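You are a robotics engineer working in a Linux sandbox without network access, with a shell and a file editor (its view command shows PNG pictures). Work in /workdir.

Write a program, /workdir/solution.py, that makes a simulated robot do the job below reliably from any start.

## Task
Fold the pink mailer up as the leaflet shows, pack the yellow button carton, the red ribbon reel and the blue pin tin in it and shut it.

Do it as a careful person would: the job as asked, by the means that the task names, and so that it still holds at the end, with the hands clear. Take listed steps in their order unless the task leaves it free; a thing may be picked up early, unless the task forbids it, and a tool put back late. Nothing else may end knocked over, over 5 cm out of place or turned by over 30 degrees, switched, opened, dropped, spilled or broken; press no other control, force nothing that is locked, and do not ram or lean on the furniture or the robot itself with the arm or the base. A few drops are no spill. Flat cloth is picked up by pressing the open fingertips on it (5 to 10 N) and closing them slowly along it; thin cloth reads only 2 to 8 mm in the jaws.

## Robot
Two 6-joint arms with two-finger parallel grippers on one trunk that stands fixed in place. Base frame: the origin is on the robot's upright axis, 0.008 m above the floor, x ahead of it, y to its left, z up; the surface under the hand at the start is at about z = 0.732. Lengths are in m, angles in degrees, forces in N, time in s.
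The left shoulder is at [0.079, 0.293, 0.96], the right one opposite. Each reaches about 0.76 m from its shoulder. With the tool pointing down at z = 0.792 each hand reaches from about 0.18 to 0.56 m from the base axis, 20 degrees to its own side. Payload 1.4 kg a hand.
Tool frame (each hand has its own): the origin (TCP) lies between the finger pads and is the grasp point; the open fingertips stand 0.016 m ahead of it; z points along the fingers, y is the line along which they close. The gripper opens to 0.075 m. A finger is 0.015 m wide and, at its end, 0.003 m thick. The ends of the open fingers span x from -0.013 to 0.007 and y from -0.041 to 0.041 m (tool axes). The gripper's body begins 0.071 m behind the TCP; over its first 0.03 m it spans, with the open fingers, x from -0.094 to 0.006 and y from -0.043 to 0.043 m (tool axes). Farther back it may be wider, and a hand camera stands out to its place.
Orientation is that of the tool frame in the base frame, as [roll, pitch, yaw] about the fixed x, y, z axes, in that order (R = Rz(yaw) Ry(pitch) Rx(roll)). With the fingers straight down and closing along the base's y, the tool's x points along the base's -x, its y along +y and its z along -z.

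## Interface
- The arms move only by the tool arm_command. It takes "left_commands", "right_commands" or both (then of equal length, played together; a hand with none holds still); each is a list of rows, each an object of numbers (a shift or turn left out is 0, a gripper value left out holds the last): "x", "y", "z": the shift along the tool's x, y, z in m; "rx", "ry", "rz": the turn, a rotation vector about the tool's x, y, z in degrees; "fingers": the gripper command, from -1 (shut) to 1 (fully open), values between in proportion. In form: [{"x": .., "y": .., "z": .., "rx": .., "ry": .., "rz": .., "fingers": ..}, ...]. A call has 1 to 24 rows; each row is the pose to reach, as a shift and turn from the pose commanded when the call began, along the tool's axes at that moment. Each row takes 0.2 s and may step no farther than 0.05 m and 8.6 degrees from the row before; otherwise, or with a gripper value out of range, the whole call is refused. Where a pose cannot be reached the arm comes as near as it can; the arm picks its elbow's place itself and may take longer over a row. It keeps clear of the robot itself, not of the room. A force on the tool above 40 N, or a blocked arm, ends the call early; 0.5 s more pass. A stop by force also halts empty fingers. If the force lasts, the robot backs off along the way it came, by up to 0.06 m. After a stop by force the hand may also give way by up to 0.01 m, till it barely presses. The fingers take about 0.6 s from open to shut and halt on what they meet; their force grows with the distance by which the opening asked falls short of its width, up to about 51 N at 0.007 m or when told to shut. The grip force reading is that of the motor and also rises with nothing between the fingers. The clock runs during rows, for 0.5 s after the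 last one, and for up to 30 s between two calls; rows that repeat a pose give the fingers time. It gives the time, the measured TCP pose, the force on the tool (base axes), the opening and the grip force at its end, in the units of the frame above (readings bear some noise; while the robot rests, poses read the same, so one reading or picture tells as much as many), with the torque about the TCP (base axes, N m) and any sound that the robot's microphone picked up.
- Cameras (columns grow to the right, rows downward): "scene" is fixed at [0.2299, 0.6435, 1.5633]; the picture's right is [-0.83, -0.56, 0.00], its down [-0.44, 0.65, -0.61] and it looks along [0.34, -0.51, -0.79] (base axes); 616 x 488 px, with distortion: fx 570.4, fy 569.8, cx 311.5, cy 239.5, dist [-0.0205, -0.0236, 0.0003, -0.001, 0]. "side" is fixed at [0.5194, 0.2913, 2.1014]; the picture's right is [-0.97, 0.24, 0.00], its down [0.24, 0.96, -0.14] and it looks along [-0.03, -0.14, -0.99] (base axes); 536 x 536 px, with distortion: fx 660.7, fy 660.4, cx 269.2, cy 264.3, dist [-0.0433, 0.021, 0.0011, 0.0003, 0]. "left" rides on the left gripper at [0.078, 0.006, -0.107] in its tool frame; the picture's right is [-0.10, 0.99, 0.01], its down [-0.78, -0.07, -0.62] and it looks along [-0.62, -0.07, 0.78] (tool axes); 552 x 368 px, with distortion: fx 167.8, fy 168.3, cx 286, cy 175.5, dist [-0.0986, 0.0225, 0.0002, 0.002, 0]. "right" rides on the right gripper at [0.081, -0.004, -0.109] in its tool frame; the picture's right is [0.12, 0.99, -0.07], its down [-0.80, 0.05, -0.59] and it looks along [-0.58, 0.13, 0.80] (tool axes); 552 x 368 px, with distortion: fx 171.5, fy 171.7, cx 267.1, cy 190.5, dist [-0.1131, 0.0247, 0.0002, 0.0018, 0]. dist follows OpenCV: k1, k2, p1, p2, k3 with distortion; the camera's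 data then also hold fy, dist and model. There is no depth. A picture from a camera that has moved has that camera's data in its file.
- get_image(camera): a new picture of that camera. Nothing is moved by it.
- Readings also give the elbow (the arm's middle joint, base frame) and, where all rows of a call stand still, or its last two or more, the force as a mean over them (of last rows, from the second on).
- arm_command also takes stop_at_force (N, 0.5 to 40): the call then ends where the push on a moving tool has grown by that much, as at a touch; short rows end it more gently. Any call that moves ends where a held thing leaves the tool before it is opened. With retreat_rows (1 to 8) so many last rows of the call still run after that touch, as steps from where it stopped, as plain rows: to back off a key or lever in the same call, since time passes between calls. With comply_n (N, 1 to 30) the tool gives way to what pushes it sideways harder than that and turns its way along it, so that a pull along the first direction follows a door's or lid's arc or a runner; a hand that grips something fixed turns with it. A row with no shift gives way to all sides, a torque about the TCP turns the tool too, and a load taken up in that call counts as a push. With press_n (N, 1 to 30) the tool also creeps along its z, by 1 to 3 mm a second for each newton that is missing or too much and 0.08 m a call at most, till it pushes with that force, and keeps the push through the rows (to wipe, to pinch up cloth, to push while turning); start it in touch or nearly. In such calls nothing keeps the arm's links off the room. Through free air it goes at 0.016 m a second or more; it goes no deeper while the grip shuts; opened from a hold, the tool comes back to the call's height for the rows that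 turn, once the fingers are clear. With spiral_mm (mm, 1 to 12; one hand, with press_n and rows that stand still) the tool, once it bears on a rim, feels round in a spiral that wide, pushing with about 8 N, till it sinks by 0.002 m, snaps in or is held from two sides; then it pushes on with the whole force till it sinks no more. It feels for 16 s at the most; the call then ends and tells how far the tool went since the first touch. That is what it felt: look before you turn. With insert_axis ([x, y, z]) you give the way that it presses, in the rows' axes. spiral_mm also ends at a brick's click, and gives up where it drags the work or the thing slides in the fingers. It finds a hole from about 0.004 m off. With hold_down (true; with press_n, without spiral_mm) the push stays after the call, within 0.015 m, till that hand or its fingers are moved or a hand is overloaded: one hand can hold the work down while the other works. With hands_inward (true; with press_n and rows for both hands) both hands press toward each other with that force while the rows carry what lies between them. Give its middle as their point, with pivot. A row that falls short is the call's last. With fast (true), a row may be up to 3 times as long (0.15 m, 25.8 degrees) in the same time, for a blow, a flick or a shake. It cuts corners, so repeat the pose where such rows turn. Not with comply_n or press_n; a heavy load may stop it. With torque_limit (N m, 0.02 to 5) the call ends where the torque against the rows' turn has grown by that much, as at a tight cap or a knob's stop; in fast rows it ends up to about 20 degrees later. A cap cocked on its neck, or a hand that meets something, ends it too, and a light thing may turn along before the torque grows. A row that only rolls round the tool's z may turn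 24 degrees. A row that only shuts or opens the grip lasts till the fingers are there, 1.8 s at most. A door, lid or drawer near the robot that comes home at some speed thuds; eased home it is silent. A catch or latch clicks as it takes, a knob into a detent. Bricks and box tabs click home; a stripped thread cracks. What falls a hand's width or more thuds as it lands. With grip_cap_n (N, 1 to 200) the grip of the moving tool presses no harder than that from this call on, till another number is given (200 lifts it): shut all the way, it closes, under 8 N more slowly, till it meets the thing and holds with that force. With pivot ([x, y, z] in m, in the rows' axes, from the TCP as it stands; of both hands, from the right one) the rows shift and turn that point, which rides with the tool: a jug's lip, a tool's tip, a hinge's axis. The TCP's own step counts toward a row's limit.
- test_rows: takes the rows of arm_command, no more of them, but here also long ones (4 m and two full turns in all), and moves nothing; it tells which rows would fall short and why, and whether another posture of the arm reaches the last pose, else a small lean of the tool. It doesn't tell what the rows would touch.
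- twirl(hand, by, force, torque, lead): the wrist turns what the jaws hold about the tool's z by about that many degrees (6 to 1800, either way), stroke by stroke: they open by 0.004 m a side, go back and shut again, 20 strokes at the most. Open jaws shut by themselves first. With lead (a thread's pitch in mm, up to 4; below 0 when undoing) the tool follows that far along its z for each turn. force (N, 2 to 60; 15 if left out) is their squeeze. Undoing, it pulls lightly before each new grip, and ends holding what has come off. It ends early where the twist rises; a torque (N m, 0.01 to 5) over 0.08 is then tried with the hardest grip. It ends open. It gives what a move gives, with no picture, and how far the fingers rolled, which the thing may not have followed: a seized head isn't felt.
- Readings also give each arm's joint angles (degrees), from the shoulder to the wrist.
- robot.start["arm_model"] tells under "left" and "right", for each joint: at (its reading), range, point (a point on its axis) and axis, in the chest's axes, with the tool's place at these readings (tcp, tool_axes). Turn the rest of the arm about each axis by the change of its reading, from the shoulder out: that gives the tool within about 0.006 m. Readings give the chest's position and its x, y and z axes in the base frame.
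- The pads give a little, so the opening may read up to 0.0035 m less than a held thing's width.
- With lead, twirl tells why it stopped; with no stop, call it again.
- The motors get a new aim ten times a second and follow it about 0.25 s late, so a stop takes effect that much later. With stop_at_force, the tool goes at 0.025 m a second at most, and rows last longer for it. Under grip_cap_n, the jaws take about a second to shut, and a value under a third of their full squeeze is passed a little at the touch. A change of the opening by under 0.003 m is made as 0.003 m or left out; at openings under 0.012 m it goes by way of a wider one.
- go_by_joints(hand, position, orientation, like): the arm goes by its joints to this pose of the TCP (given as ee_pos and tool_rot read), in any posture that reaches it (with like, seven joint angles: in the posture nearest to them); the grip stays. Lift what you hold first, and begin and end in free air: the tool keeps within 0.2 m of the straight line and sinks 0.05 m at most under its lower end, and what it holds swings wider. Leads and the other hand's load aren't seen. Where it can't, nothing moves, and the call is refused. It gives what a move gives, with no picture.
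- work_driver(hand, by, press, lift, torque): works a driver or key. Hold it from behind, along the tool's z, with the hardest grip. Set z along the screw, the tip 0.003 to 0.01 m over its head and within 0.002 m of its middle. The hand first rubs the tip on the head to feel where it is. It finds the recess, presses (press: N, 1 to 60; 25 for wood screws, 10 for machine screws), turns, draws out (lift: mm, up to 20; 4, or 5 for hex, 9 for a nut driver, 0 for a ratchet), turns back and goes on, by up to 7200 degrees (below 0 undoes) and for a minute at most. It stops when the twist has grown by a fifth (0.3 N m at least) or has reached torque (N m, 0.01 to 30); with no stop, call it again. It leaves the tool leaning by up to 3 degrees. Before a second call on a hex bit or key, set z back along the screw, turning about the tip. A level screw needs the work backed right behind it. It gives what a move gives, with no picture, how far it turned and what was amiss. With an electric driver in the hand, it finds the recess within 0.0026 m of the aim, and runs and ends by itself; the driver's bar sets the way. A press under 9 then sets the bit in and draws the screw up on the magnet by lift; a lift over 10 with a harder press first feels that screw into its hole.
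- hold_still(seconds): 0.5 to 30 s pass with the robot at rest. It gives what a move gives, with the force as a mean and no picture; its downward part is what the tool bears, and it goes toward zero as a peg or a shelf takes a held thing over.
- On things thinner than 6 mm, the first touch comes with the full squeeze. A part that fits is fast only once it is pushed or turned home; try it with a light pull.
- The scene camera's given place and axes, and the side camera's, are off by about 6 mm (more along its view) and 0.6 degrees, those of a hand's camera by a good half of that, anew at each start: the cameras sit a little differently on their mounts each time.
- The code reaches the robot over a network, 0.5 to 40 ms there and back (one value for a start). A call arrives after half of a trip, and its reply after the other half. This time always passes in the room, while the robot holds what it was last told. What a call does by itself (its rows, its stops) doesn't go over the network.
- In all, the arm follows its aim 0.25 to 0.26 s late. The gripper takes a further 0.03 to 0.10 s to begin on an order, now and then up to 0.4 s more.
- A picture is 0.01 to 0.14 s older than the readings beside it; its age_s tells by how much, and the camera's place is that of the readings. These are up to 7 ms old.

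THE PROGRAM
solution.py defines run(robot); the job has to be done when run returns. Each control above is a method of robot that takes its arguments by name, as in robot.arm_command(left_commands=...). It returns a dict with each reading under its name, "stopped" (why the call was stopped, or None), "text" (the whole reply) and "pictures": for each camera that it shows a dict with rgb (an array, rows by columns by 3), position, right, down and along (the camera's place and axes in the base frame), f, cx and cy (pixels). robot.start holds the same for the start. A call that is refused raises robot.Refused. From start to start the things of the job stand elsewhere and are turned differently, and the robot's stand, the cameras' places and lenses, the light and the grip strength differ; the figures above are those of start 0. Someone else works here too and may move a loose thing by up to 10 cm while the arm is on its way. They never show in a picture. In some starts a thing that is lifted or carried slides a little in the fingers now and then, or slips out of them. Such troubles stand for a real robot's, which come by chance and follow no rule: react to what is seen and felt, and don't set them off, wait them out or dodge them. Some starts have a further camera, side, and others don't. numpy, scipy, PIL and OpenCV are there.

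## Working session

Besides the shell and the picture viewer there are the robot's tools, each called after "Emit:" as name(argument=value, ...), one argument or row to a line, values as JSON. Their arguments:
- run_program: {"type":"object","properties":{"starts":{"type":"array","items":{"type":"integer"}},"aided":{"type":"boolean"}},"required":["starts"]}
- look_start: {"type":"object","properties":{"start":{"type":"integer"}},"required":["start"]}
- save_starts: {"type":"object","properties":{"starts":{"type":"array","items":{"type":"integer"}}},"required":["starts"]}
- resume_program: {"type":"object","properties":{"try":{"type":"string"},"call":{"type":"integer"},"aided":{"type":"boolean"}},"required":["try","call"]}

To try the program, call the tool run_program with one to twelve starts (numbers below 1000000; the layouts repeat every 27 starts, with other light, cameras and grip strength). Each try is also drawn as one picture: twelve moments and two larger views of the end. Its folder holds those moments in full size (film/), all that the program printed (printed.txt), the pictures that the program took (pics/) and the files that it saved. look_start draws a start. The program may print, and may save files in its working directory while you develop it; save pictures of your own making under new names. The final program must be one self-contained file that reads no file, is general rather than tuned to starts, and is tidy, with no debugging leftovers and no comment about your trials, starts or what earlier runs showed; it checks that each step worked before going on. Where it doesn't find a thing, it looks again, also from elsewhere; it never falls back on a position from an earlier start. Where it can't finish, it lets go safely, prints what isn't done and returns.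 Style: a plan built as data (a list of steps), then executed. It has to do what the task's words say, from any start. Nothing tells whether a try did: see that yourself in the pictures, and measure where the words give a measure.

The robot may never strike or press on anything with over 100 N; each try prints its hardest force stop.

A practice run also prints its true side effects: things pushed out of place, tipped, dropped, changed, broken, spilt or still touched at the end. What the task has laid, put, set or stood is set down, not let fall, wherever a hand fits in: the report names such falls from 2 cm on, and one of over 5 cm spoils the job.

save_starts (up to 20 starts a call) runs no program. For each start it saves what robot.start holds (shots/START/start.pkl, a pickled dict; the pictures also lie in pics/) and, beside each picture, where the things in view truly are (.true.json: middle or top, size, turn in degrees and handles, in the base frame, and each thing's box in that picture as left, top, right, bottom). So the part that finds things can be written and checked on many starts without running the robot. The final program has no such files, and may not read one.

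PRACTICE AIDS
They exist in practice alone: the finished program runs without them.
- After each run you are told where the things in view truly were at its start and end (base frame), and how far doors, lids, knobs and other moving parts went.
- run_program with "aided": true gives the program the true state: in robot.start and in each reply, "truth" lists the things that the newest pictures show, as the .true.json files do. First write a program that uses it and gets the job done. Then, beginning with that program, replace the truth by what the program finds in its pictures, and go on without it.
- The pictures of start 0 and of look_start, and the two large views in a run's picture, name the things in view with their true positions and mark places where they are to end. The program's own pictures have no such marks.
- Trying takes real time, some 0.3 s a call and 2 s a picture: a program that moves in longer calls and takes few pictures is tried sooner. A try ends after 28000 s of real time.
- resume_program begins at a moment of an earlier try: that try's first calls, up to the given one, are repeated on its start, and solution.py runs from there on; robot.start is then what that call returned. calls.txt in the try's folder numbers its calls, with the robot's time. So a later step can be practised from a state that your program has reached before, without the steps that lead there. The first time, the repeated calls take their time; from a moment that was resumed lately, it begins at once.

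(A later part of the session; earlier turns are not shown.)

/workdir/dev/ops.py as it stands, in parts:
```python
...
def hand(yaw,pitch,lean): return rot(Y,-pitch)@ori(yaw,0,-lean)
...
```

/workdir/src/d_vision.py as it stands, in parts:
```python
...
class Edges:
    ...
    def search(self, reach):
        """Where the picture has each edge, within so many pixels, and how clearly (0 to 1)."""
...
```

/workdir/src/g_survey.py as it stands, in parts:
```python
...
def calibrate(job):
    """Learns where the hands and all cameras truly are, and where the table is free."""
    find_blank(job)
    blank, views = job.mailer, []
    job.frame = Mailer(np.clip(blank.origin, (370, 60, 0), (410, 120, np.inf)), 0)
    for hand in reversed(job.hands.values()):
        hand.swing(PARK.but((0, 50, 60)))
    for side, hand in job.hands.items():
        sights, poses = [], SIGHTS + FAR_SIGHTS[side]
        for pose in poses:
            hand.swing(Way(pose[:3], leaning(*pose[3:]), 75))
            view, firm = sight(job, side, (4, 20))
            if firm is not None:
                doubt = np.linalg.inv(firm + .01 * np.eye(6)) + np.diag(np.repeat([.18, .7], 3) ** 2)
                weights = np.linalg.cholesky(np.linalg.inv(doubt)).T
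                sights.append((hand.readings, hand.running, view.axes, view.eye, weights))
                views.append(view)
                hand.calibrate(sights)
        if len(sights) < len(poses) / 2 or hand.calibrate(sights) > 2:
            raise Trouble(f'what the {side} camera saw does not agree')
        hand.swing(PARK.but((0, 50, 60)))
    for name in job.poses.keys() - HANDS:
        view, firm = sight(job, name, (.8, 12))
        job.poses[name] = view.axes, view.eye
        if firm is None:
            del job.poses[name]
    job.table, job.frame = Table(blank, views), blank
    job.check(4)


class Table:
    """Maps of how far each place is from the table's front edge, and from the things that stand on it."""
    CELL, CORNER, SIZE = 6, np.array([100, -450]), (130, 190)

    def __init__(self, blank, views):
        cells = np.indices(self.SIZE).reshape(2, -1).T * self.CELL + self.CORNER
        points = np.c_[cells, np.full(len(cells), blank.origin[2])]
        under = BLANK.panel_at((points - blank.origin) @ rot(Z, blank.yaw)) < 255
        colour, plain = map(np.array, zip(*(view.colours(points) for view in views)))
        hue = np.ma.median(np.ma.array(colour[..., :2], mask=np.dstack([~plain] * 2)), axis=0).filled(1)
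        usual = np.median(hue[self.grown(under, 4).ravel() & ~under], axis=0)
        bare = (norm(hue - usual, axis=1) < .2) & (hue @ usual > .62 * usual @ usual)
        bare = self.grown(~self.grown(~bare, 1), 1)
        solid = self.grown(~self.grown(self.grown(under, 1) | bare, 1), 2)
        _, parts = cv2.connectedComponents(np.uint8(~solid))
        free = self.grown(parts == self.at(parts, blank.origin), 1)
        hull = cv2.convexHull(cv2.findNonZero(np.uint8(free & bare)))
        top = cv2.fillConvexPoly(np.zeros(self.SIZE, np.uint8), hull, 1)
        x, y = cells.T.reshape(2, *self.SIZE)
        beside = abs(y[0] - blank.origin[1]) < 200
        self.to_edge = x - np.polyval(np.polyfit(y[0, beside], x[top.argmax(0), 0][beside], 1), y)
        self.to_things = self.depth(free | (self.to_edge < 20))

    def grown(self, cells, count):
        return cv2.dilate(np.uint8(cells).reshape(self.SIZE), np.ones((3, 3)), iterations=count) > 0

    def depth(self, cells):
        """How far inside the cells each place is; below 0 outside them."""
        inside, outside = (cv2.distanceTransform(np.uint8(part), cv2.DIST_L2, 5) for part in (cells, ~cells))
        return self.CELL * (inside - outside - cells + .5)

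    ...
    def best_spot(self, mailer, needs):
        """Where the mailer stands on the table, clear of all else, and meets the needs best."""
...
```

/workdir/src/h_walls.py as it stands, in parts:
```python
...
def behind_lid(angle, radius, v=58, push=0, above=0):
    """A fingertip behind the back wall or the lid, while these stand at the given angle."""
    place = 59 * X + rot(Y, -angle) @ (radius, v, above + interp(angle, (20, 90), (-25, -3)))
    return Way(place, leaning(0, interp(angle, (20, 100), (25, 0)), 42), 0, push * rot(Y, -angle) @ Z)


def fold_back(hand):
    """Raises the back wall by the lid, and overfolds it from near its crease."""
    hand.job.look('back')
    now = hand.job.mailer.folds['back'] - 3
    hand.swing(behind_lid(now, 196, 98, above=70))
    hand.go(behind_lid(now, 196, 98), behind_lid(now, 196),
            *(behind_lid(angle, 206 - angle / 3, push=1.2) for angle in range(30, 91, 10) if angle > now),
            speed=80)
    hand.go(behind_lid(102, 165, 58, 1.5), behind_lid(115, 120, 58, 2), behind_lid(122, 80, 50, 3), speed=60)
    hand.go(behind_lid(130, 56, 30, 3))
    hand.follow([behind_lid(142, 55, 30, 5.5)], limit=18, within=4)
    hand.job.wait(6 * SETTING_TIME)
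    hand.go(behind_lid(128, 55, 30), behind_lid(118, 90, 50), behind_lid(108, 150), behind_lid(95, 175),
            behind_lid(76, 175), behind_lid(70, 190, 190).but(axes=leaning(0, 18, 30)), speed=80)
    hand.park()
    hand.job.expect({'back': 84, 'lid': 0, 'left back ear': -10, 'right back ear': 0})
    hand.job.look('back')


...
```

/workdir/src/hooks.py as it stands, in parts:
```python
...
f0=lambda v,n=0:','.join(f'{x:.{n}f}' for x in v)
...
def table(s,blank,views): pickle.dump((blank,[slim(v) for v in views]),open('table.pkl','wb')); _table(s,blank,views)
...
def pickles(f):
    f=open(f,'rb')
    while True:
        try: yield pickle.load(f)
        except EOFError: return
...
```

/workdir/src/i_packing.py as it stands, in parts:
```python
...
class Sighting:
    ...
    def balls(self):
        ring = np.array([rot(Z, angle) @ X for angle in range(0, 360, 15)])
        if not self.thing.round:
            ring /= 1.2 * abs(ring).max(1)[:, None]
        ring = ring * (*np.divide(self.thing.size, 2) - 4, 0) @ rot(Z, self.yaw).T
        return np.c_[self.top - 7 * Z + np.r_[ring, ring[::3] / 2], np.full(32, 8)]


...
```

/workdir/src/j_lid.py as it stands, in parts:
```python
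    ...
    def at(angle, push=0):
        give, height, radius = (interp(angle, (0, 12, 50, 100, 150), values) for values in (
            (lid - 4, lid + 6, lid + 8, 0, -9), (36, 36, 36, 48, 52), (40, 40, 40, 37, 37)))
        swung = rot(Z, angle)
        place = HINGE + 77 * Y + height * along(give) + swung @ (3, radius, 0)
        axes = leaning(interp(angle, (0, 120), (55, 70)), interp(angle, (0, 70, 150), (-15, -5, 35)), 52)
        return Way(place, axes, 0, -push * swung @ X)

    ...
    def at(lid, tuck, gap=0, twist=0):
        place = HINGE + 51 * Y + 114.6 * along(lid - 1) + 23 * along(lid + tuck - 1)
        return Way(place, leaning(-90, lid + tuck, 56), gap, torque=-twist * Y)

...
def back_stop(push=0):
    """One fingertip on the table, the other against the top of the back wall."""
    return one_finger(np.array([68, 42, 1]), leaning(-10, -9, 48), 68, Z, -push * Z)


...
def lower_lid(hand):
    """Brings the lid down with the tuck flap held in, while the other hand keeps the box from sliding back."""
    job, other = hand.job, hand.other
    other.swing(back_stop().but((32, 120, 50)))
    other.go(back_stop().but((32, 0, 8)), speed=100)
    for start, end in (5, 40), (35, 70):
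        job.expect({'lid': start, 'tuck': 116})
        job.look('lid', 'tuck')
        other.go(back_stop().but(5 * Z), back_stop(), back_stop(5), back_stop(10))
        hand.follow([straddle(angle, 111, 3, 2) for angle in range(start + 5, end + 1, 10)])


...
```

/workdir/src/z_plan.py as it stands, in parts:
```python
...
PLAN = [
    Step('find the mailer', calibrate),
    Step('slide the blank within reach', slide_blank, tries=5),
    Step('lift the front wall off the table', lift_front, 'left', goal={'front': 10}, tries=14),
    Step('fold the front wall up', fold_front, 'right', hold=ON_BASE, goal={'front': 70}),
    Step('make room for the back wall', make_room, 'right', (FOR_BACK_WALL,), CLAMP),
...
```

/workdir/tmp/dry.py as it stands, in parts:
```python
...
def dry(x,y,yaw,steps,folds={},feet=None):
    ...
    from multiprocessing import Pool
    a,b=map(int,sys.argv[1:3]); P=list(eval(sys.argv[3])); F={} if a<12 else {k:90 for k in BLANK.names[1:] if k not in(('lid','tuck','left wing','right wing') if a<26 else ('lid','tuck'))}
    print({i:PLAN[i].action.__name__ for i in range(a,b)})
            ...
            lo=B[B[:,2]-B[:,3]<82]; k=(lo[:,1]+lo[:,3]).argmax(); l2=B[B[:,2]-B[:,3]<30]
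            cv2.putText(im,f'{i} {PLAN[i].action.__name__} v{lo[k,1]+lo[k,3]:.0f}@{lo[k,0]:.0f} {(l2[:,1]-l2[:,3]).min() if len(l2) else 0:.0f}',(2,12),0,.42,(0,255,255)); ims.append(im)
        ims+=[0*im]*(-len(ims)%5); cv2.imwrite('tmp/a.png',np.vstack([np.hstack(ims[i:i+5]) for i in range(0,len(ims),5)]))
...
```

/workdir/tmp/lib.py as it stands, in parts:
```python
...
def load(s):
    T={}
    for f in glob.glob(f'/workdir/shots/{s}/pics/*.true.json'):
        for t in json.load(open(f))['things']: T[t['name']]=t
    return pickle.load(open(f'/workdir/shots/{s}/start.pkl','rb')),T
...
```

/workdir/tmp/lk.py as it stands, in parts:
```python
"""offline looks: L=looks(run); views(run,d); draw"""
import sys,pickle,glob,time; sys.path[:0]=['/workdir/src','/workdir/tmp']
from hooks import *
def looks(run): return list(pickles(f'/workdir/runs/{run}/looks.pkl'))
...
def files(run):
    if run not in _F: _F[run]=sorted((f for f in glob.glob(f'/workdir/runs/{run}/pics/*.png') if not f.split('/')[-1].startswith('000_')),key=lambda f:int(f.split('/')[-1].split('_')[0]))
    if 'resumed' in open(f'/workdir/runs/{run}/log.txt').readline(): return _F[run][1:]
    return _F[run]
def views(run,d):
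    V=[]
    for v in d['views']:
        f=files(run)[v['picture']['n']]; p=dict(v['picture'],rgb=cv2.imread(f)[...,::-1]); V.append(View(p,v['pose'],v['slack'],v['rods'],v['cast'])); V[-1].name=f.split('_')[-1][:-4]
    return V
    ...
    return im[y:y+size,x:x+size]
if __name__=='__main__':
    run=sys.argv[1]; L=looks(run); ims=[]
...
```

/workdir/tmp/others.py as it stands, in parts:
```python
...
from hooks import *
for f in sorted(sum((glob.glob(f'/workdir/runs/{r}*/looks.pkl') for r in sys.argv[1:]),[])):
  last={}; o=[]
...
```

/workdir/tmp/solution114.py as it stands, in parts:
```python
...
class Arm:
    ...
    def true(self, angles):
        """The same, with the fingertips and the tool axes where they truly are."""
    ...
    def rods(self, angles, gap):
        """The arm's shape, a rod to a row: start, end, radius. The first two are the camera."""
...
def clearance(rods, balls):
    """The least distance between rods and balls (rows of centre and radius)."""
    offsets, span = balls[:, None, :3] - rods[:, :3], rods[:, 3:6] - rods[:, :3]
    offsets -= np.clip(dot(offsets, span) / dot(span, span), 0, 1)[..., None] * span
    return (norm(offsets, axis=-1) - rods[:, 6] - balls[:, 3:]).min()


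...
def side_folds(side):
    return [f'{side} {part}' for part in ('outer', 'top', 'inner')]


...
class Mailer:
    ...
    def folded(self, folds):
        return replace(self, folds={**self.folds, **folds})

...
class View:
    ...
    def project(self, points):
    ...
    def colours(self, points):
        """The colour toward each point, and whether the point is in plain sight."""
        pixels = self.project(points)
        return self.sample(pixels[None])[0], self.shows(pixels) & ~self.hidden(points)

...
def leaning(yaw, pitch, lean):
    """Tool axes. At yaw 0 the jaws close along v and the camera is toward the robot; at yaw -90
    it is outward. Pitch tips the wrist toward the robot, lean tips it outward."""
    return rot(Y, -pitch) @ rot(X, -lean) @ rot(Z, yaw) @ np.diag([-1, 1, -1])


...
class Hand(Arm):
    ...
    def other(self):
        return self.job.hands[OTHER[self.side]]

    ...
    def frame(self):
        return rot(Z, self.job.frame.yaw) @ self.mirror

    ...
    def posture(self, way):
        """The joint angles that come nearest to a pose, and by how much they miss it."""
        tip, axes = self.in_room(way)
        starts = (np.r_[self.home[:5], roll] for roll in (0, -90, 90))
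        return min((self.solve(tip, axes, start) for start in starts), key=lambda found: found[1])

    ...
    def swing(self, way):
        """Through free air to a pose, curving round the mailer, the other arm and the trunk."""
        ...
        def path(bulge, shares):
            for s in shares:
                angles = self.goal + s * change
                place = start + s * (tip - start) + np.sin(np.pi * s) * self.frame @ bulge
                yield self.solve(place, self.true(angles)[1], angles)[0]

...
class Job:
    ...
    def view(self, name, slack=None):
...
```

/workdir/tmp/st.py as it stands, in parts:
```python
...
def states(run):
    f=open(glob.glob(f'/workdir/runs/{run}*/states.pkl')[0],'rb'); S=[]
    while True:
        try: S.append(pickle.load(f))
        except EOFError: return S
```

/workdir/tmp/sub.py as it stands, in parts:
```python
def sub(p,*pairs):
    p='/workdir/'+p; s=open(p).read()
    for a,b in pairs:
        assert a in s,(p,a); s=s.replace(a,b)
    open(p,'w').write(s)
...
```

View /workdir/tmp/a.png

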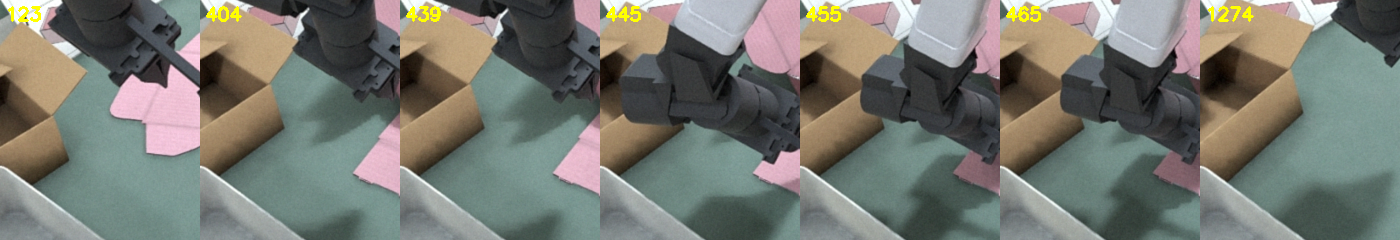

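```bash
cd /workdir && cat > tmp/track.py <<'E'
import sys; sys.path[:0]=['/workdir/tmp']
from lk import *
run=sys.argv[1]; L=looks(run); T=None; last=None
for d in L:
    v=[v for v in d['views'] if files(run)[v['picture']['n']].endswith('scene.png')][0]
    im=cv2.imread(files(run)[v['picture']['n']])[200:440,0:200]
    if T is None: T=im[140:175,45:85]
    r=cv2.matchTemplate(im,T,cv2.TM_CCOEFF_NORMED); _,q,_,p=cv2.minMaxLoc(r)
    if q>.8:
        if last is None or norm(np.subtract(p,last))>1.5: print(prev if last else '',d['n'],p,'%.2f'%q); last=p
        prev=d['n']
E
python3 tmp/track.py 133_start84; grep -E '\] ' runs/133_start84/log.txt | sed -E 's/ [0-9]+s / /; s/(ok [-0-9,]+).*/\1/' | tr '\n' ';'; python3 - <<'E'
import json,glob
for s in (3,):
    seen={}
    for f in glob.glob(f'/workdir/shots/{s}/pics/*.true.json'):
        J=json.load(open(f))
        for t in (J if isinstance(J,list) else J.get('things',J.get('truth'))):
            if 'pink' not in t['name']: seen[t['name']]={k:v for k,v in t.items() if k in('centre','size','yaw','middle')}
    for k,v in seen.items(): print(k,v)
E
ls shots | tr '\n' ' '
```

```text
 123 (45, 140) 1.00
344 365 (63, 126) 0.98
365 404 (61, 108) 0.97
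1186 1214 (82, 95) 0.84
1232 1274 (80, 94) 0.96
#123 [0] calibrate  ok 312,128,23;#145 [1] slide_blank  ok 371,162,15;#172 [2] lift_front left ok 370,162,15;#235 [3] fold_front right ok 371,162,15;#269 [4] make_room right ok 368,140,10;#308 [5] lift_back right ok 368,142,10;#314 [6] make_room right ok 384,131,5;#365 [7] fold_back left ok 385,130,4;#404 [8] fold_ear left back ok 385,130,4;#439 [9] fold_ear left front ok 385,130,4;#504 [10] fold_ear right back ok 385,131,4;#545 [11] fold_ear right front ok 385,131,4;#579 [12] make_room right ok 388,153,6;#684 [13] roll_side right ok 387,157,6;#704 [14] lock_side right ok 386,157,6;#738 [15] make_room left ok 387,123,6;#823 [16] roll_side left ok 389,121,6;#843 [17] lock_side left ok 390,121,6;#849 [18] make_room left ok 377,64,4;#913 [19] pack right ok 378,63,4;#965 [20] pack right ok 381,68,3;#1017 [21] pack right ok 381,68,3;#1021 [22] pack right ok 381,68,3;#1025 [23] pack right ok 381,68,3;#1084 [24] fold_wing right ok 382,69,3;#1151 [25] fold_wing left ok 382,68,3;#1168 [26] bend_tuck left ok 385,66,2;#1274 [27] shut_lid right ok 362,61,-1;yellow button carton {'centre': [0.428, -0.195, 0.751], 'size': [0.066, 0.042, 0.017], 'yaw': 120.0}
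red ribbon reel {'centre': [0.293, -0.126, 0.751], 'size': [0.051, 0.051, 0.017], 'yaw': -140.0}
blue pin tin {'centre': [0.347, -0.159, 0.751], 'size': [0.05, 0.05, 0.016], 'yaw': 20.0}
notions board {'centre': [0.359, -0.154, 0.739], 'size': [0.086, 0.25, 0.008], 'yaw': -115.0}
0 1 10 11 12 13 14 15 16 17 18 19 2 20 21 22 23 24 25 26 3 4 5 6 7 8 9 
```

```bash
cd /workdir && cat > tmp/top.py <<'E'
"""top.py run n... : the fixed cameras' pictures laid on the table plane, with the obstacle map"""
import sys; sys.path[:0]=['/workdir/tmp']
from lk import *
run=sys.argv[1]; L=looks(run); job=next(pickles(f'runs/{run}/states.pkl'))['job']; ims=[]
xs,ys=np.arange(850,150,-1.5),np.arange(650,-300,-1.5)
for a in sys.argv[2:]:
    n,h=a.split(':'); d=min(L,key=lambda d:abs(d['n']-int(n))); V={v.name:v for v in views(run,d)}; v=V.get('side',V['scene'])
    P=np.array([(x,y,740.+float(h)) for x in xs for y in ys]); q=v.project(P).reshape(len(xs),len(ys),2).astype(np.float32)
    im=cv2.remap(v.picture['rgb'][...,::-1].copy(),q[...,0],q[...,1],cv2.INTER_LINEAR)
    m=np.uint8(job.table.at(job.table.to_things,P).reshape(len(xs),-1)>0); im[cv2.dilate(m,np.ones((3,3)))>m]=(0,255,255)
    for x in range(200,850,100):
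        for y in range(-200,650,100): cv2.circle(im,(int((650-y)/1.5),int((850-x)/1.5)),2 if (x,y)!=(400,100) else 5,(255,0,0),-1)
    ims.append(im)
cv2.imwrite('tmp/a.png',np.hstack(ims))
E
python3 tmp/top.py 132_start57 123:120 1336:120
```

```text
(no output)
```

View /workdir/tmp/a.png

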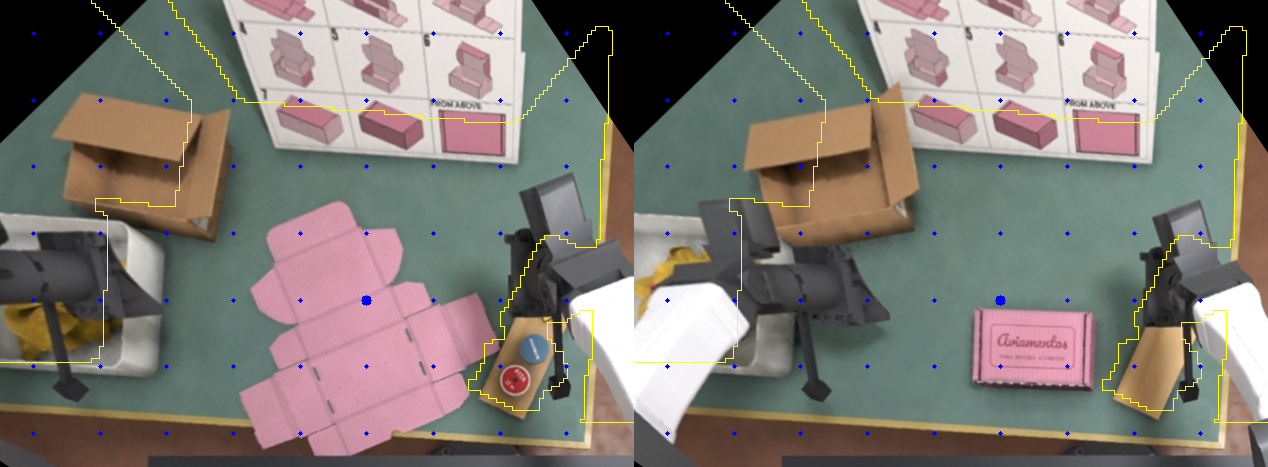

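```bash
cd /workdir && python3 - <<'E'
import sys; sys.path[:0]=['/workdir/tmp']
from lk import *
run='132_start57'; d=looks(run)[0]; V={v.name:v for v in views(run,d)}; ims=[]
for k in 'scene','side':
    v=V[k]; c=np.clip(v.project(np.array([620,400,800.]))-110,0,None).astype(int); print(k,c,v.eye)
    ims.append(cv2.resize(v.picture['rgb'][c[1]:c[1]+220,c[0]:c[0]+220,::-1],(550,550),interpolation=cv2.INTER_CUBIC))
cv2.imwrite('tmp/a.png',np.hstack(ims))
E
```

```text
scene [  0 241] [  98.5  667.5 1422.4]
side [144   0] [ 136.9 -131.4 1688.3]
```

View /workdir/tmp/a.png

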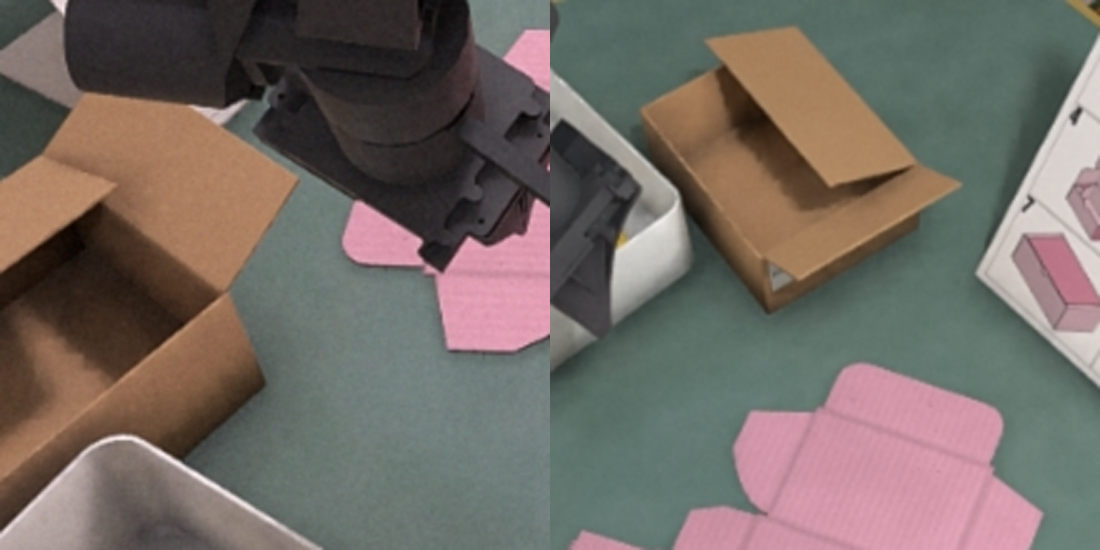

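```bash
cd /workdir && python3 - <<'E'
import sys; sys.path[:0]=['/workdir/tmp']
from lk import *
from scipy.optimize import least_squares
run='132_start57'; d=looks(run)[0]; V={v.name:v for v in views(run,d)}
for n,a,b in (('bottom corner',(265,383),(770-550,313)),('rim corner',(225,293),(763-550,259)),('flap tip',(298,180),(800-550,280)),('rim far',(43,157),(915-550,165))):
    a=np.array(a)/2.5+(0,241); b=np.array(b)/2.5+(144,0)
    r=least_squares(lambda p:np.r_[V['scene'].project(p)-a,V['side'].project(p)-b],[550,380,800.]); print(n,f0(r.x-(0,0,740)),f0(r.fun))
E
python3 - <<'E'
import re,glob,sys
sys.path[:0]=['/workdir/src']
from hooks import *
done={}
for f in sorted(glob.glob('runs/1[0-3][0-9]_start*/states.pkl'),reverse=True):
    s=int(re.search(r'start(\d+)',f)[1])%27
    if s in done or 'resumed' in open(f.replace('states.pkl','log.txt')).readline(): continue
    try: S=list(pickles(f))
    except Exception as e: continue
    if len(S)>=8 and hasattr(S[0]['job'].table,'to_things'): done[s]=f
print({k:v.split('/')[1] for k,v in sorted(done.items())})
E
cat src/d_vision.py | sed -n 1,60p
```

```text
bottom corner 540,395,-2 -0,-0,-0,0
rim corner 541,393,80 1,0,1,-1
flap tip 530,335,116 0,0,0,-1
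rim far 697,366,86 0,0,0,-1
{0: '131_start54', 1: '131_start55', 2: '131_start56', 3: '133_start84', 4: '132_start58', 5: '131_start59', 6: '133_start87', 7: '132_start61', 8: '133_start62', 9: '131_start63', 10: '131_start64', 11: '132_start65', 12: '133_start93', 13: '132_start67', 14: '133_start68', 15: '133_start69', 16: '114_start43', 17: '114_start44', 18: '133_start72', 19: '133_start73', 20: '114_start47', 21: '111_start48', 22: '114_start49', 23: '114_start50', 24: '114_start51', 25: '111_start52', 26: '109_start26'}
from c_mailer import *


# ---------------------------------------------------------------- seeing the mailer

def ramp(value, low, high):
    return np.clip((value - low) / (high - low), 0, 1)


def pinkness(colour, least_blue=(-.22, -.12)):
    red, blue = colour[..., 0], colour[..., 1]
    return ramp(red, .07, .15) * ramp(red, .85, .7) * ramp(blue, *least_blue)


def greyness(colour):
    return ramp(abs(colour[..., :2]).max(-1), .16, .1)


class View:
    """One picture, with the camera's pose and the rods of the arms that may be in its way.

    Colours are kept as log red/green, log blue/green and a little of the log brightness.
    slack is how far the pose may be off (degrees, millimetres).
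    """

    def __init__(self, picture, pose, slack, rods, cast=0):
        self.picture, self.pose, self.slack, self.rods, self.cast = picture, pose, slack, rods, cast
        self.axes, self.eye = pose
        red, green, blue = cv2.split(np.log(
            cv2.GaussianBlur(np.float32(picture['rgb']), (0, 0), .6) + 8))
        self.colour = np.float32(np.dstack([red - green, blue - green, .35 * red]) - cast)

    def project(self, points):
        lens = self.picture
        k1, k2, p1, p2, k3 = lens.get('dist', [0] * 5)
        x, y, depth = np.moveaxis((points - self.eye) @ self.axes, -1, 0)
        x, y = x / np.maximum(depth, 1), y / np.maximum(depth, 1)
        r = np.minimum(x * x + y * y, 9)
        gain = 1 + r * (k1 + r * (k2 + r * k3))
        column = lens['f'] * (x * gain + 2 * p1 * x * y + p2 * (r + 2 * x * x))
        row = lens.get('fy', lens['f']) * (y * gain + p1 * (r + 2 * y * y) + 2 * p2 * x * y)
        sound = (depth > 10) & (r < 9) & (1 + r * (3 * k1 + 5 * k2 * r) > .2)
        return np.where(sound[..., None], np.stack([column, row], -1) + (lens['cx'], lens['cy']), -999)

    def shows(self, pixels):
        return ((pixels > 4) & (pixels < np.array(self.colour.shape[1::-1]) - 5)).all(-1)

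    def sample(self, pixels):
        if not pixels.size:
            return np.zeros(pixels.shape[:-1] + (3,))
        return cv2.remap(self.colour, np.float32(pixels), None, cv2.INTER_LINEAR,
                         borderMode=cv2.BORDER_REPLICATE)

    def colours(self, points):
        """The colour toward each point, and whether the point is in plain sight."""
        pixels = self.project(points)
        return self.sample(pixels[None])[0], self.shows(pixels) & ~self.hidden(points)

    def hidden(self, points):
        """Which points lie behind an arm, or close beside it."""
```

```bash
cd /workdir && python3 - <<'E'
import sys; sys.path[:0]=['tmp']
from sub import *
sub('src/g_survey.py',
('''    """Maps of how far each place is from the table's front edge, and from the things that stand on it."""
    CELL, CORNER, SIZE = 6, np.array([100, -450]), (130, 190)
''','''    """Maps of how far each place is from the table's front edge, from the things that stand on it,
    and from these together with what juts out from them at the height of a hand's body."""
    CELL, CORNER, SIZE = 6, np.array([100, -450]), (130, 190)
'''),
('''        bare = (norm(hue - usual, axis=1) < .2) & (hue @ usual > .62 * usual @ usual)
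        bare = self.grown(~self.grown(~bare, 1), 1)
''','''
        def like_top(hue):
            return (norm(hue - usual, axis=1) < .2) & (hue @ usual > .62 * usual @ usual)

        bare = self.grown(~self.grown(~like_top(hue), 1), 1)
'''),
('''        self.to_things = self.depth(free | (self.to_edge < 20))
''','''        self.to_things = self.depth(free | (self.to_edge < 20))
        seen_through = sum(plain & like_top(colour[:, :2])
                           for colour, plain in (view.colours(points + 110 * Z) for view in views))
        jutting = self.grown(~self.grown(seen_through > 0, 1), 1) & (self.to_things < 70)
        self.to_eaves = self.depth((self.to_things > 0) & ~jutting)
'''),
('''        job.poses[name] = view.axes, view.eye
        if firm is None:
            del job.poses[name]
''','''        if firm is None:
            del job.poses[name]
        else:
            job.poses[name] = view.axes, view.eye
            views.append(view)
'''))
E
cat > tmp/eaves.py <<'E'
"""rebuilds the Table of runs -> tmp/tab/RUN.pkl; draws"""
import sys,os; sys.path[:0]=['/workdir/tmp']
from lk import *
import hooks; Table.__init__=hooks._table
RUNS='131_start54 131_start55 131_start56 133_start84 132_start58 131_start59 133_start87 132_start61 133_start62 131_start63 131_start64 132_start65 133_start93 132_start67 133_start68 133_start69 114_start43 114_start44 133_start72 133_start73 114_start47 111_start48 114_start49 114_start50 114_start51 111_start52 109_start26 132_start57'.split()
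def table(run):
    blank,vs=pickle.load(open(f'runs/{run}/table.pkl','rb')); V=views(run,dict(views=vs))
    if V[-1].name in HANDS: V+=[v for v in views(run,looks(run)[0]) if v.name not in HANDS]
    f=f'tmp/tab/{run}.poses'
    if not os.path.exists(f):
        for v in V: fit(blank,[v],np.zeros(19),(40,28,18,10,6,4,2,2))
        pickle.dump([(v.axes,v.eye) for v in V],open(f,'wb'))
    for v,p in zip(V,pickle.load(open(f,'rb'))): v.axes,v.eye=p
    t=Table(blank,V); pickle.dump((blank,t),open(f'tmp/tab/{run}.pkl','wb')); return t
def pic(t,run):
    im=np.dstack([t.to_things<0,t.to_things<0,t.to_eaves<0]).astype(np.uint8)*200; im[int(285/6),int(550/6)]=0,255,0
    return cv2.putText(cv2.copyMakeBorder(im[::-1,::-1].copy(),1,1,1,1,0,value=(255,0,0)),run[9:],(70,120),0,.4,(0,255,255))
if __name__=='__main__':
    from multiprocessing import Pool
    os.makedirs('tmp/tab',exist_ok=True); T=Pool(2).map(table,RUNS); ims=[pic(t,r) for t,r in zip(T,RUNS)]
    cv2.imwrite('tmp/a.png',np.vstack([np.hstack(ims[i:i+7]) for i in range(0,28,7)]))
E
nproc; time OMP_NUM_THREADS=1 python3 tmp/eaves.py
```

```text
2
real	2m43.011s
user	4m10.465s
sys	0m26.059s
```

View /workdir/tmp/a.png

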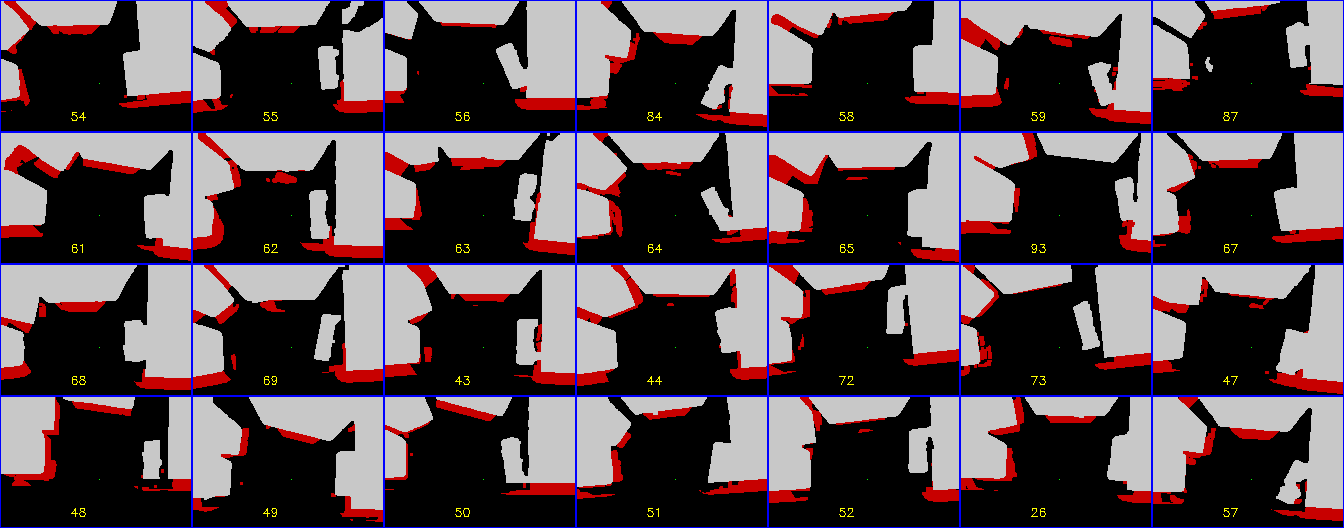

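```bash
cd /workdir && python3 - <<'E'
import sys; sys.path[:0]=['tmp']
from sub import *
sub('src/h_walls.py',
('''    hand.swing(behind_lid(now, 196, 98, above=70))
    hand.go(behind_lid(now, 196, 98), behind_lid(now, 196),
''','''    steep = leaning(0, 20, 15)
    hand.swing(behind_lid(now, 196, 96, above=70).but(axes=steep))
    hand.go(behind_lid(now, 196, 96).but(axes=steep), behind_lid(now, 196, 76).but(axes=leaning(0, 22, 33)),
            behind_lid(now, 196),
'''))
sub('src/j_lid.py',
("other.swing(back_stop().but((32, 120, 50)))\n    other.go(back_stop().but((32, 0, 8)), speed=100)",
 "other.swing(back_stop().but((32, 120, 90)))\n    other.go(back_stop().but((32, 20, 70)), back_stop().but((32, 0, 8)), speed=100)"))
E
cat > tmp/feet.py <<'E'
import sys; sys.path[:0]=['/workdir/tmp']
from dry import *
feet={}
print(dry(385,110,4,range(2,18),{},feet))
print(dry(385,60,3,range(24,28),{k:90 for k in BLANK.names[1:] if k not in('lid','tuck','left wing','right wing')},feet))
feet={i:B[B[:,2]-B[:,3]<125] for i,B in feet.items()}
pickle.dump(feet,open('tmp/feet.pkl','wb')); ims=[]
for i,B in feet.items():
    if i in (14,11,17,26): continue
    im=np.zeros((200,260,3),np.uint8); px=lambda u,v:(int(135-v/3),int(130-u/3))
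    for top,c in((125,(90,60,0)),(85,(0,140,255)),(30,(0,0,255))):
        for u,v,w,r in B[B[:,2]-B[:,3]<top]: cv2.circle(im,px(u,v),int(r/3+.5),c,-1)
    for u in range(-200,400,100):
        for v in range(-300,401,100): cv2.circle(im,px(u,v),1+(u==v==0)*2,(255,255,255),-1)
    cv2.putText(im,f'{i} {PLAN[i].action.__name__}',(2,12),0,.45,(0,255,255)); im[0]=im[:,0]=99; ims.append(im)
ims+=[0*im]*(-len(ims)%4); cv2.imwrite('tmp/a.png',np.vstack([np.hstack(ims[i:i+4]) for i in range(0,len(ims),4)]))
E
OMP_NUM_THREADS=1 python3 tmp/feet.py
```

```text
8:lLidBody@164+2
24:rLidBody@30+6 25:lLidBody@30+6 27:rLidArm@20+8,rLidBody@142+1,rLidBody@143-7,rLidBody@146+5,rLidBody@148+7
```

View /workdir/tmp/a.png

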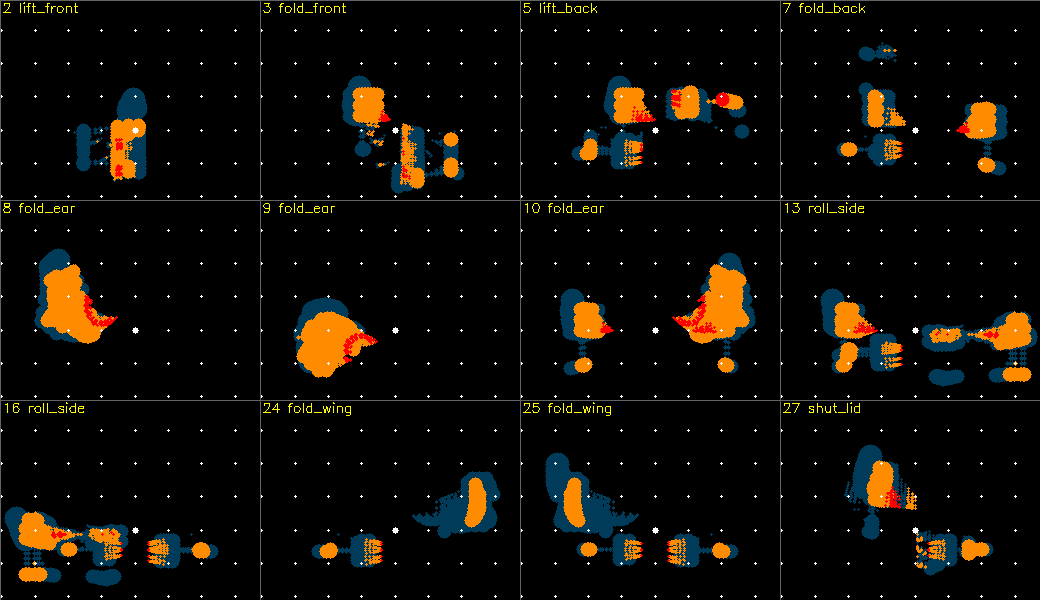

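```bash
cd /workdir && cat > tmp/spots.py <<'E'
import sys,pickle,glob,re; sys.path[:0]=['/workdir/src']
from z_plan import *
feet=pickle.load(open('tmp/feet.pkl','rb'))
up={'front':85}; ears={**up,'back':75,**{f'{s} {w} ear':86 for s in HANDS for w in('front','back')}}
r1={**ears,'back':88,**dict(zip(side_folds('right'),ROLLED))}; r2={**r1,**dict(zip(side_folds('left'),ROLLED))}
def one(f):
    blank,t=pickle.load(open(f,'rb')); m=blank; out=[]
    for name,folds,needs,steps in (('F',{},FOR_FRONT_WALL,(2,3)),('B',up,FOR_BACK_WALL,(5,)),('E',{**up,'back':30},FOR_EARS,(7,8,9,10)),('R',ears,FOR_SIDE_WALL['right'],(13,)),('L',r1,FOR_SIDE_WALL['left'],(16,)),('P',r2,FOR_PACKING,(24,25,27))):
        m=t.best_spot(m.folded(folds),needs); o=[]
        B=m.balls(); c=t.at(t.to_things,B[B[:,2]<820]).min()
        if c<12: o.append(f'box{c:+.0f}')
        for i in steps:
            B=feet[i]; P=B[:,:3]@rot(Z,m.yaw).T+m.origin; low=B[:,2]-B[:,3]
            a=(t.at(t.to_things,P)-B[:,3])[(low<30)|(low<85)&(B[:,1]>0)].min(initial=99); b=(t.at(t.to_eaves,P)-B[:,3])[(B[:,1]>0)&(B[:,0]>100)].min(initial=99)
            if a<5: o.append(f'{i}g{a:+.0f}')
            if b<5: o.append(f'{i}e{b:+.0f}')
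        if o or name in 'EP': out.append(f'{name}({m.origin[0]:.0f},{m.origin[1]:.0f},{m.yaw:.0f})'+' '.join(o))
    return ' '.join(out)
if __name__=='__main__':
    from multiprocessing import Pool
    F=sorted(glob.glob('tmp/tab/*.pkl'),key=lambda f:int(re.search(r'start(\d+)',f)[1])%27)
    if len(sys.argv)>1: F=[f for f in F if str(int(re.search(r'start(\d+)',f)[1])%27) in sys.argv[1:]]
    for f,r in zip(F,Pool(2).map(one,F)): print(int(re.search(r'start(\d+)',f)[1])%27,r)
E
time OMP_NUM_THREADS=1 python3 tmp/spots.py
```

```text
0 E(386,182,6) P(380,119,6)
1 E(386,168,6) P(386,98,6)
2 B(380,203,9)5g+1 E(380,203,9)8e-19 P(380,168,9)25e-21
3 F(380,147,9)box+9 E(392,126,3)box+9 8g-11 8e-85 P(380,63,3)25e-64
3 F(380,133,6)box+9 E(392,126,3)box+9 8g-6 8e-80 P(380,70,3)25e-69
4 E(392,91,3) P(386,14,0)
5 E(368,140,0)8e+2 P(386,77,3)
6 F(470,91,0)box+3 B(434,98,-3)box+9 5g+5 E(428,42,-6) P(434,63,0)25g-6 25e-23
7 E(374,70,3) P(386,21,0)
8 F(362,210,27)box+3 B(350,217,21)box+9 E(380,217,3)box+9 7e+1 8g-15 8e-72 P(374,168,3)25e-57
9 E(386,154,3) P(386,63,3)
10 E(374,147,6)8e-26 P(386,105,6)25e-26
11 F(374,91,3)box+3 E(386,105,6)7e-12 8e-3 P(386,28,3)27e-38
12 E(386,63,3)8e-26 P(386,14,0)25e-8
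13 E(380,182,3)8e-4 P(386,126,6)
14 F(368,196,27)box+3 B(350,182,6)box+9 E(374,189,9)7e-8 8e-14 P(380,112,3)25e-30 27e-32
15 F(374,168,21)box+3 E(380,196,6)8e-21 P(386,98,3)25e+0 27e-30
16 E(386,140,6)8e+2 P(386,63,3)
17 E(386,84,3)8e-6 P(386,28,3)
18 E(380,140,3) P(386,133,9)25e-6
19 E(380,203,9) P(386,147,12)
20 E(380,161,3) P(386,70,3)
21 E(416,77,-3)8e+2 P(422,21,0)
22 E(386,91,3)8e-26 P(380,21,-6)27e-19
23 E(410,210,6) P(410,154,6)
24 E(392,140,3)8e-25 P(392,56,3)25e+4
25 E(386,91,3) P(386,28,0)
26 E(386,91,3)8e-14 P(386,14,0)
real	2m33.390s
user	4m27.203s
sys	0m0.186s
```

```bash
cd /workdir && cat > tmp/brown.py <<'E'
"""brown.py runs... : the brown box, first look in red, last look in cyan"""
import sys; sys.path[:0]=['/workdir/tmp']
from lk import *
ims=[]
for run in sum((sorted(glob.glob(f'runs/{r}*')) for r in sys.argv[1:]),[]):
    run=run[5:]; L=looks(run); t=L[-1]['T'].get('open mailing box'); c=1000*np.array(t['centre']) if t else np.array([640,520,790.])
    A,B=({v.name:v for v in views(run,d)} for d in (L[0],L[-1]))
    k=max((k for k in A if k in B and k not in HANDS),key=lambda k:np.minimum(p:=A[k].project(c),np.array(A[k].colour.shape[1::-1])-p).min()+40*(k=='side'),default=None)
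    if not k: continue
    xs,ys=np.arange(800,420,-2.),np.arange(700,260,-2.); P=np.array([(x,y,800.) for x in xs for y in ys]); q=A[k].project(P).reshape(len(xs),len(ys),2).astype(np.float32)
    first=cv2.imread(f'runs/{run}/pics/000_{k}.png'); first=A[k].picture['rgb'][...,0] if first is None else first[...,2]
    a,b=(cv2.remap(np.ascontiguousarray(x),q[...,0],q[...,1],cv2.INTER_LINEAR) for x in (first,B[k].picture['rgb'][...,0]))
    ims.append(cv2.putText(np.dstack([b,b,a]),f"{int(run.split('start')[1])%27} ({run.replace('start','')})",(2,12),0,.45,(0,255,255)))
ims+=[0*ims[0]]*(-len(ims)%5); cv2.imwrite('tmp/a.png',np.vstack([np.hstack(ims[i:i+5]) for i in range(0,len(ims),5)]))
E
python3 tmp/brown.py 131_start56 133_start84 133_start62 132_start62 131_start64 132_start65 133_start93 133_start68 133_start69 114_start49 114_start51 109_start26 114_start44 133_start72 114_start30
```

```text
(no output)
```

View /workdir/tmp/a.png

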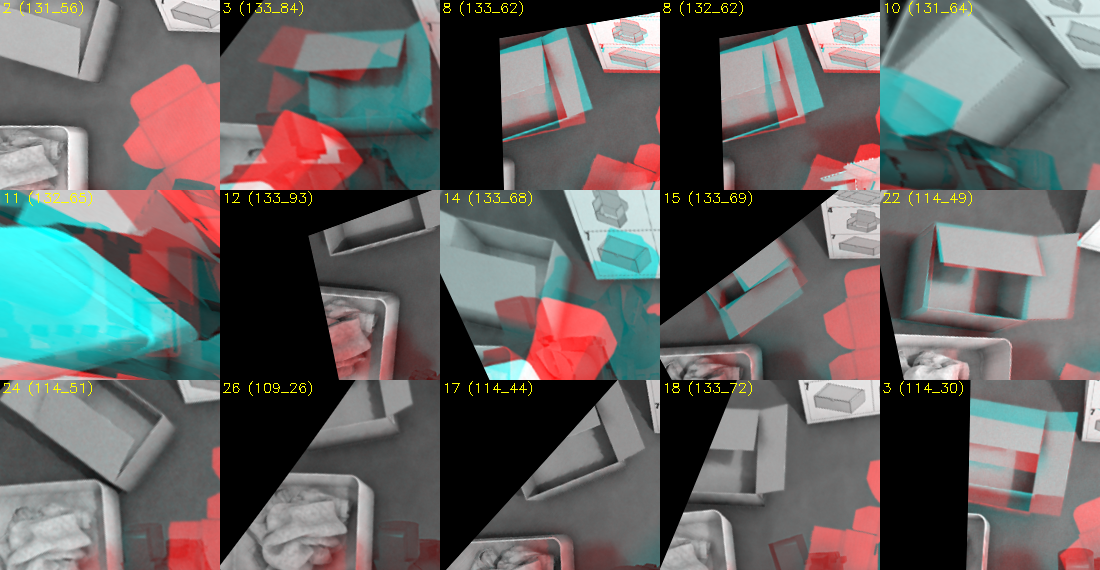

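```bash
cd /workdir && cat > tmp/far.py <<'E'
import sys; sys.path[:0]=['/workdir/tmp']
from lk import *
job=[d for d in pickles('runs/133_start84/states.pkl') if d['i']==8][0]['job']; h=job.hands['left']
N='camrod cam wristbody plate b1 b2 b3'.split()+['f']*10+['J5','J4','fore','upper']
B=job.mailer.folded({'left back ear':0}).balls(); B=B[B[:,2]>805]
def show(name,w):
    q,m=h.posture(w); r=h.rods(q,w.gap); P=np.vstack([r[:,[0,1,2,6]],r[:,[3,4,5,6]]]); P[:,:3]=(P[:,:3]-job.frame.origin)@h.frame; o=[]
    for top in 85,125,160:
        k=np.where(P[:,2]-P[:,3]<top,P[:,0]+P[:,3]+.3*P[:,1],-999).argmax(); o.append(f'{N[k%len(N)]}({P[k,0]+P[k,3]:.0f},{P[k,1]:.0f},{P[k,2]-P[k,3]:.0f})')
    print(name,*o,'lid %.0f miss %.0f'%(clearance(r,B),m))
if __name__=='__main__':
  for name,p,a in (('via',(70,166,62),(40,0,22)),('out',(88.5,156,32),(28,-5,25)),('behind',(88.5,132,14),(28,-5,25)),('at0',(64.5,132,14),(38,-8,30)),
    ('out',(84,156,32),(20,6,30)),('behind',(84,132,14),(10,6,35)),('behind',(84,132,14),(0,15,38)),('at0',(64.5,132,14),(0,15,38)),('at0',(64.5,132,14),(20,5,35)),('at0',(64.5,132,14),(60,5,30)),('at0',(64.5,132,14),(80,10,20)),('behind',(84,132,14),(80,10,20)),('out',(84,156,32),(80,10,15))):
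    show(f'{name}{a}',Way(p,leaning(*a)))
  for name,p,a in (('wing out',(83,164,135),(55,-15,52)),('wing behind',(83,122,101),(55,-15,52)),('wing0',(63,122,101),(55,-15,52)),('wing out',(83,160,135),(55,-10,30)),('wing behind',(83,122,101),(55,-15,35)),('wing0',(63,122,101),(55,-15,40))):
    show(f'{name}{a}',Way(p,leaning(*a)))
E
python3 tmp/far.py
```

```text
via(40, 0, 22) f(74,166,62) b3(130,270,112) b3(166,230,128) lid 42 miss 0
out(28, -5, 25) b3(168,255,76) b3(196,210,94) J5(246,262,137) lid 45 miss 0
behind(28, -5, 25) b3(196,186,76) J5(247,234,121) J5(247,234,121) lid 26 miss 0
at0(38, -8, 30) b3(172,205,60) J5(223,256,100) J5(223,256,100) lid 34 miss 0
out(20, 6, 30) b3(159,253,82) b3(175,208,110) J5(215,273,149) lid 40 miss 0
behind(10, 6, 35) b3(167,225,63) b3(167,225,63) J5(218,252,127) lid 23 miss 0
behind(0, 15, 38) plate(162,218,80) plate(162,218,80) J5(195,254,138) lid 20 miss 0
at0(0, 15, 38) plate(142,218,80) plate(142,218,80) J5(175,255,138) lid 22 miss 0
at0(20, 5, 35) b3(141,234,54) J5(199,260,120) J5(199,260,120) lid 21 miss 0
at0(60, 5, 30) plate(142,228,66) J5(180,269,116) J5(180,269,116) lid 32 miss 0
at0(80, 10, 20) plate(111,239,76) plate(111,239,76) J5(151,245,141) lid 21 miss 0
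behind(80, 10, 20) plate(131,239,76) plate(131,239,76) J5(170,244,141) lid 4 miss 0
out(80, 10, 15) f(88,156,32) plate(129,258,103) plate(129,258,103) lid 7 miss 0
wing out(55, -15, 52) camrod(95,270,217) b3(111,295,119) J5(205,351,154) lid 32 miss 3
wing behind(55, -15, 52) b3(122,252,79) J5(224,302,108) J5(224,302,108) lid 11 miss 0
wing0(55, -15, 52) b3(104,252,78) J5(205,302,105) J5(205,302,105) lid -4 miss 0
wing out(55, -10, 30) camrod(107,229,247) camrod(107,229,247) plate(113,287,160) lid 28 miss 0
wing behind(55, -15, 35) camrod(118,201,204) b3(182,219,120) J5(243,267,158) lid 12 miss 0
wing0(55, -15, 40) camrod(96,211,197) b3(160,224,112) J5(218,279,143) lid -3 miss 0
```

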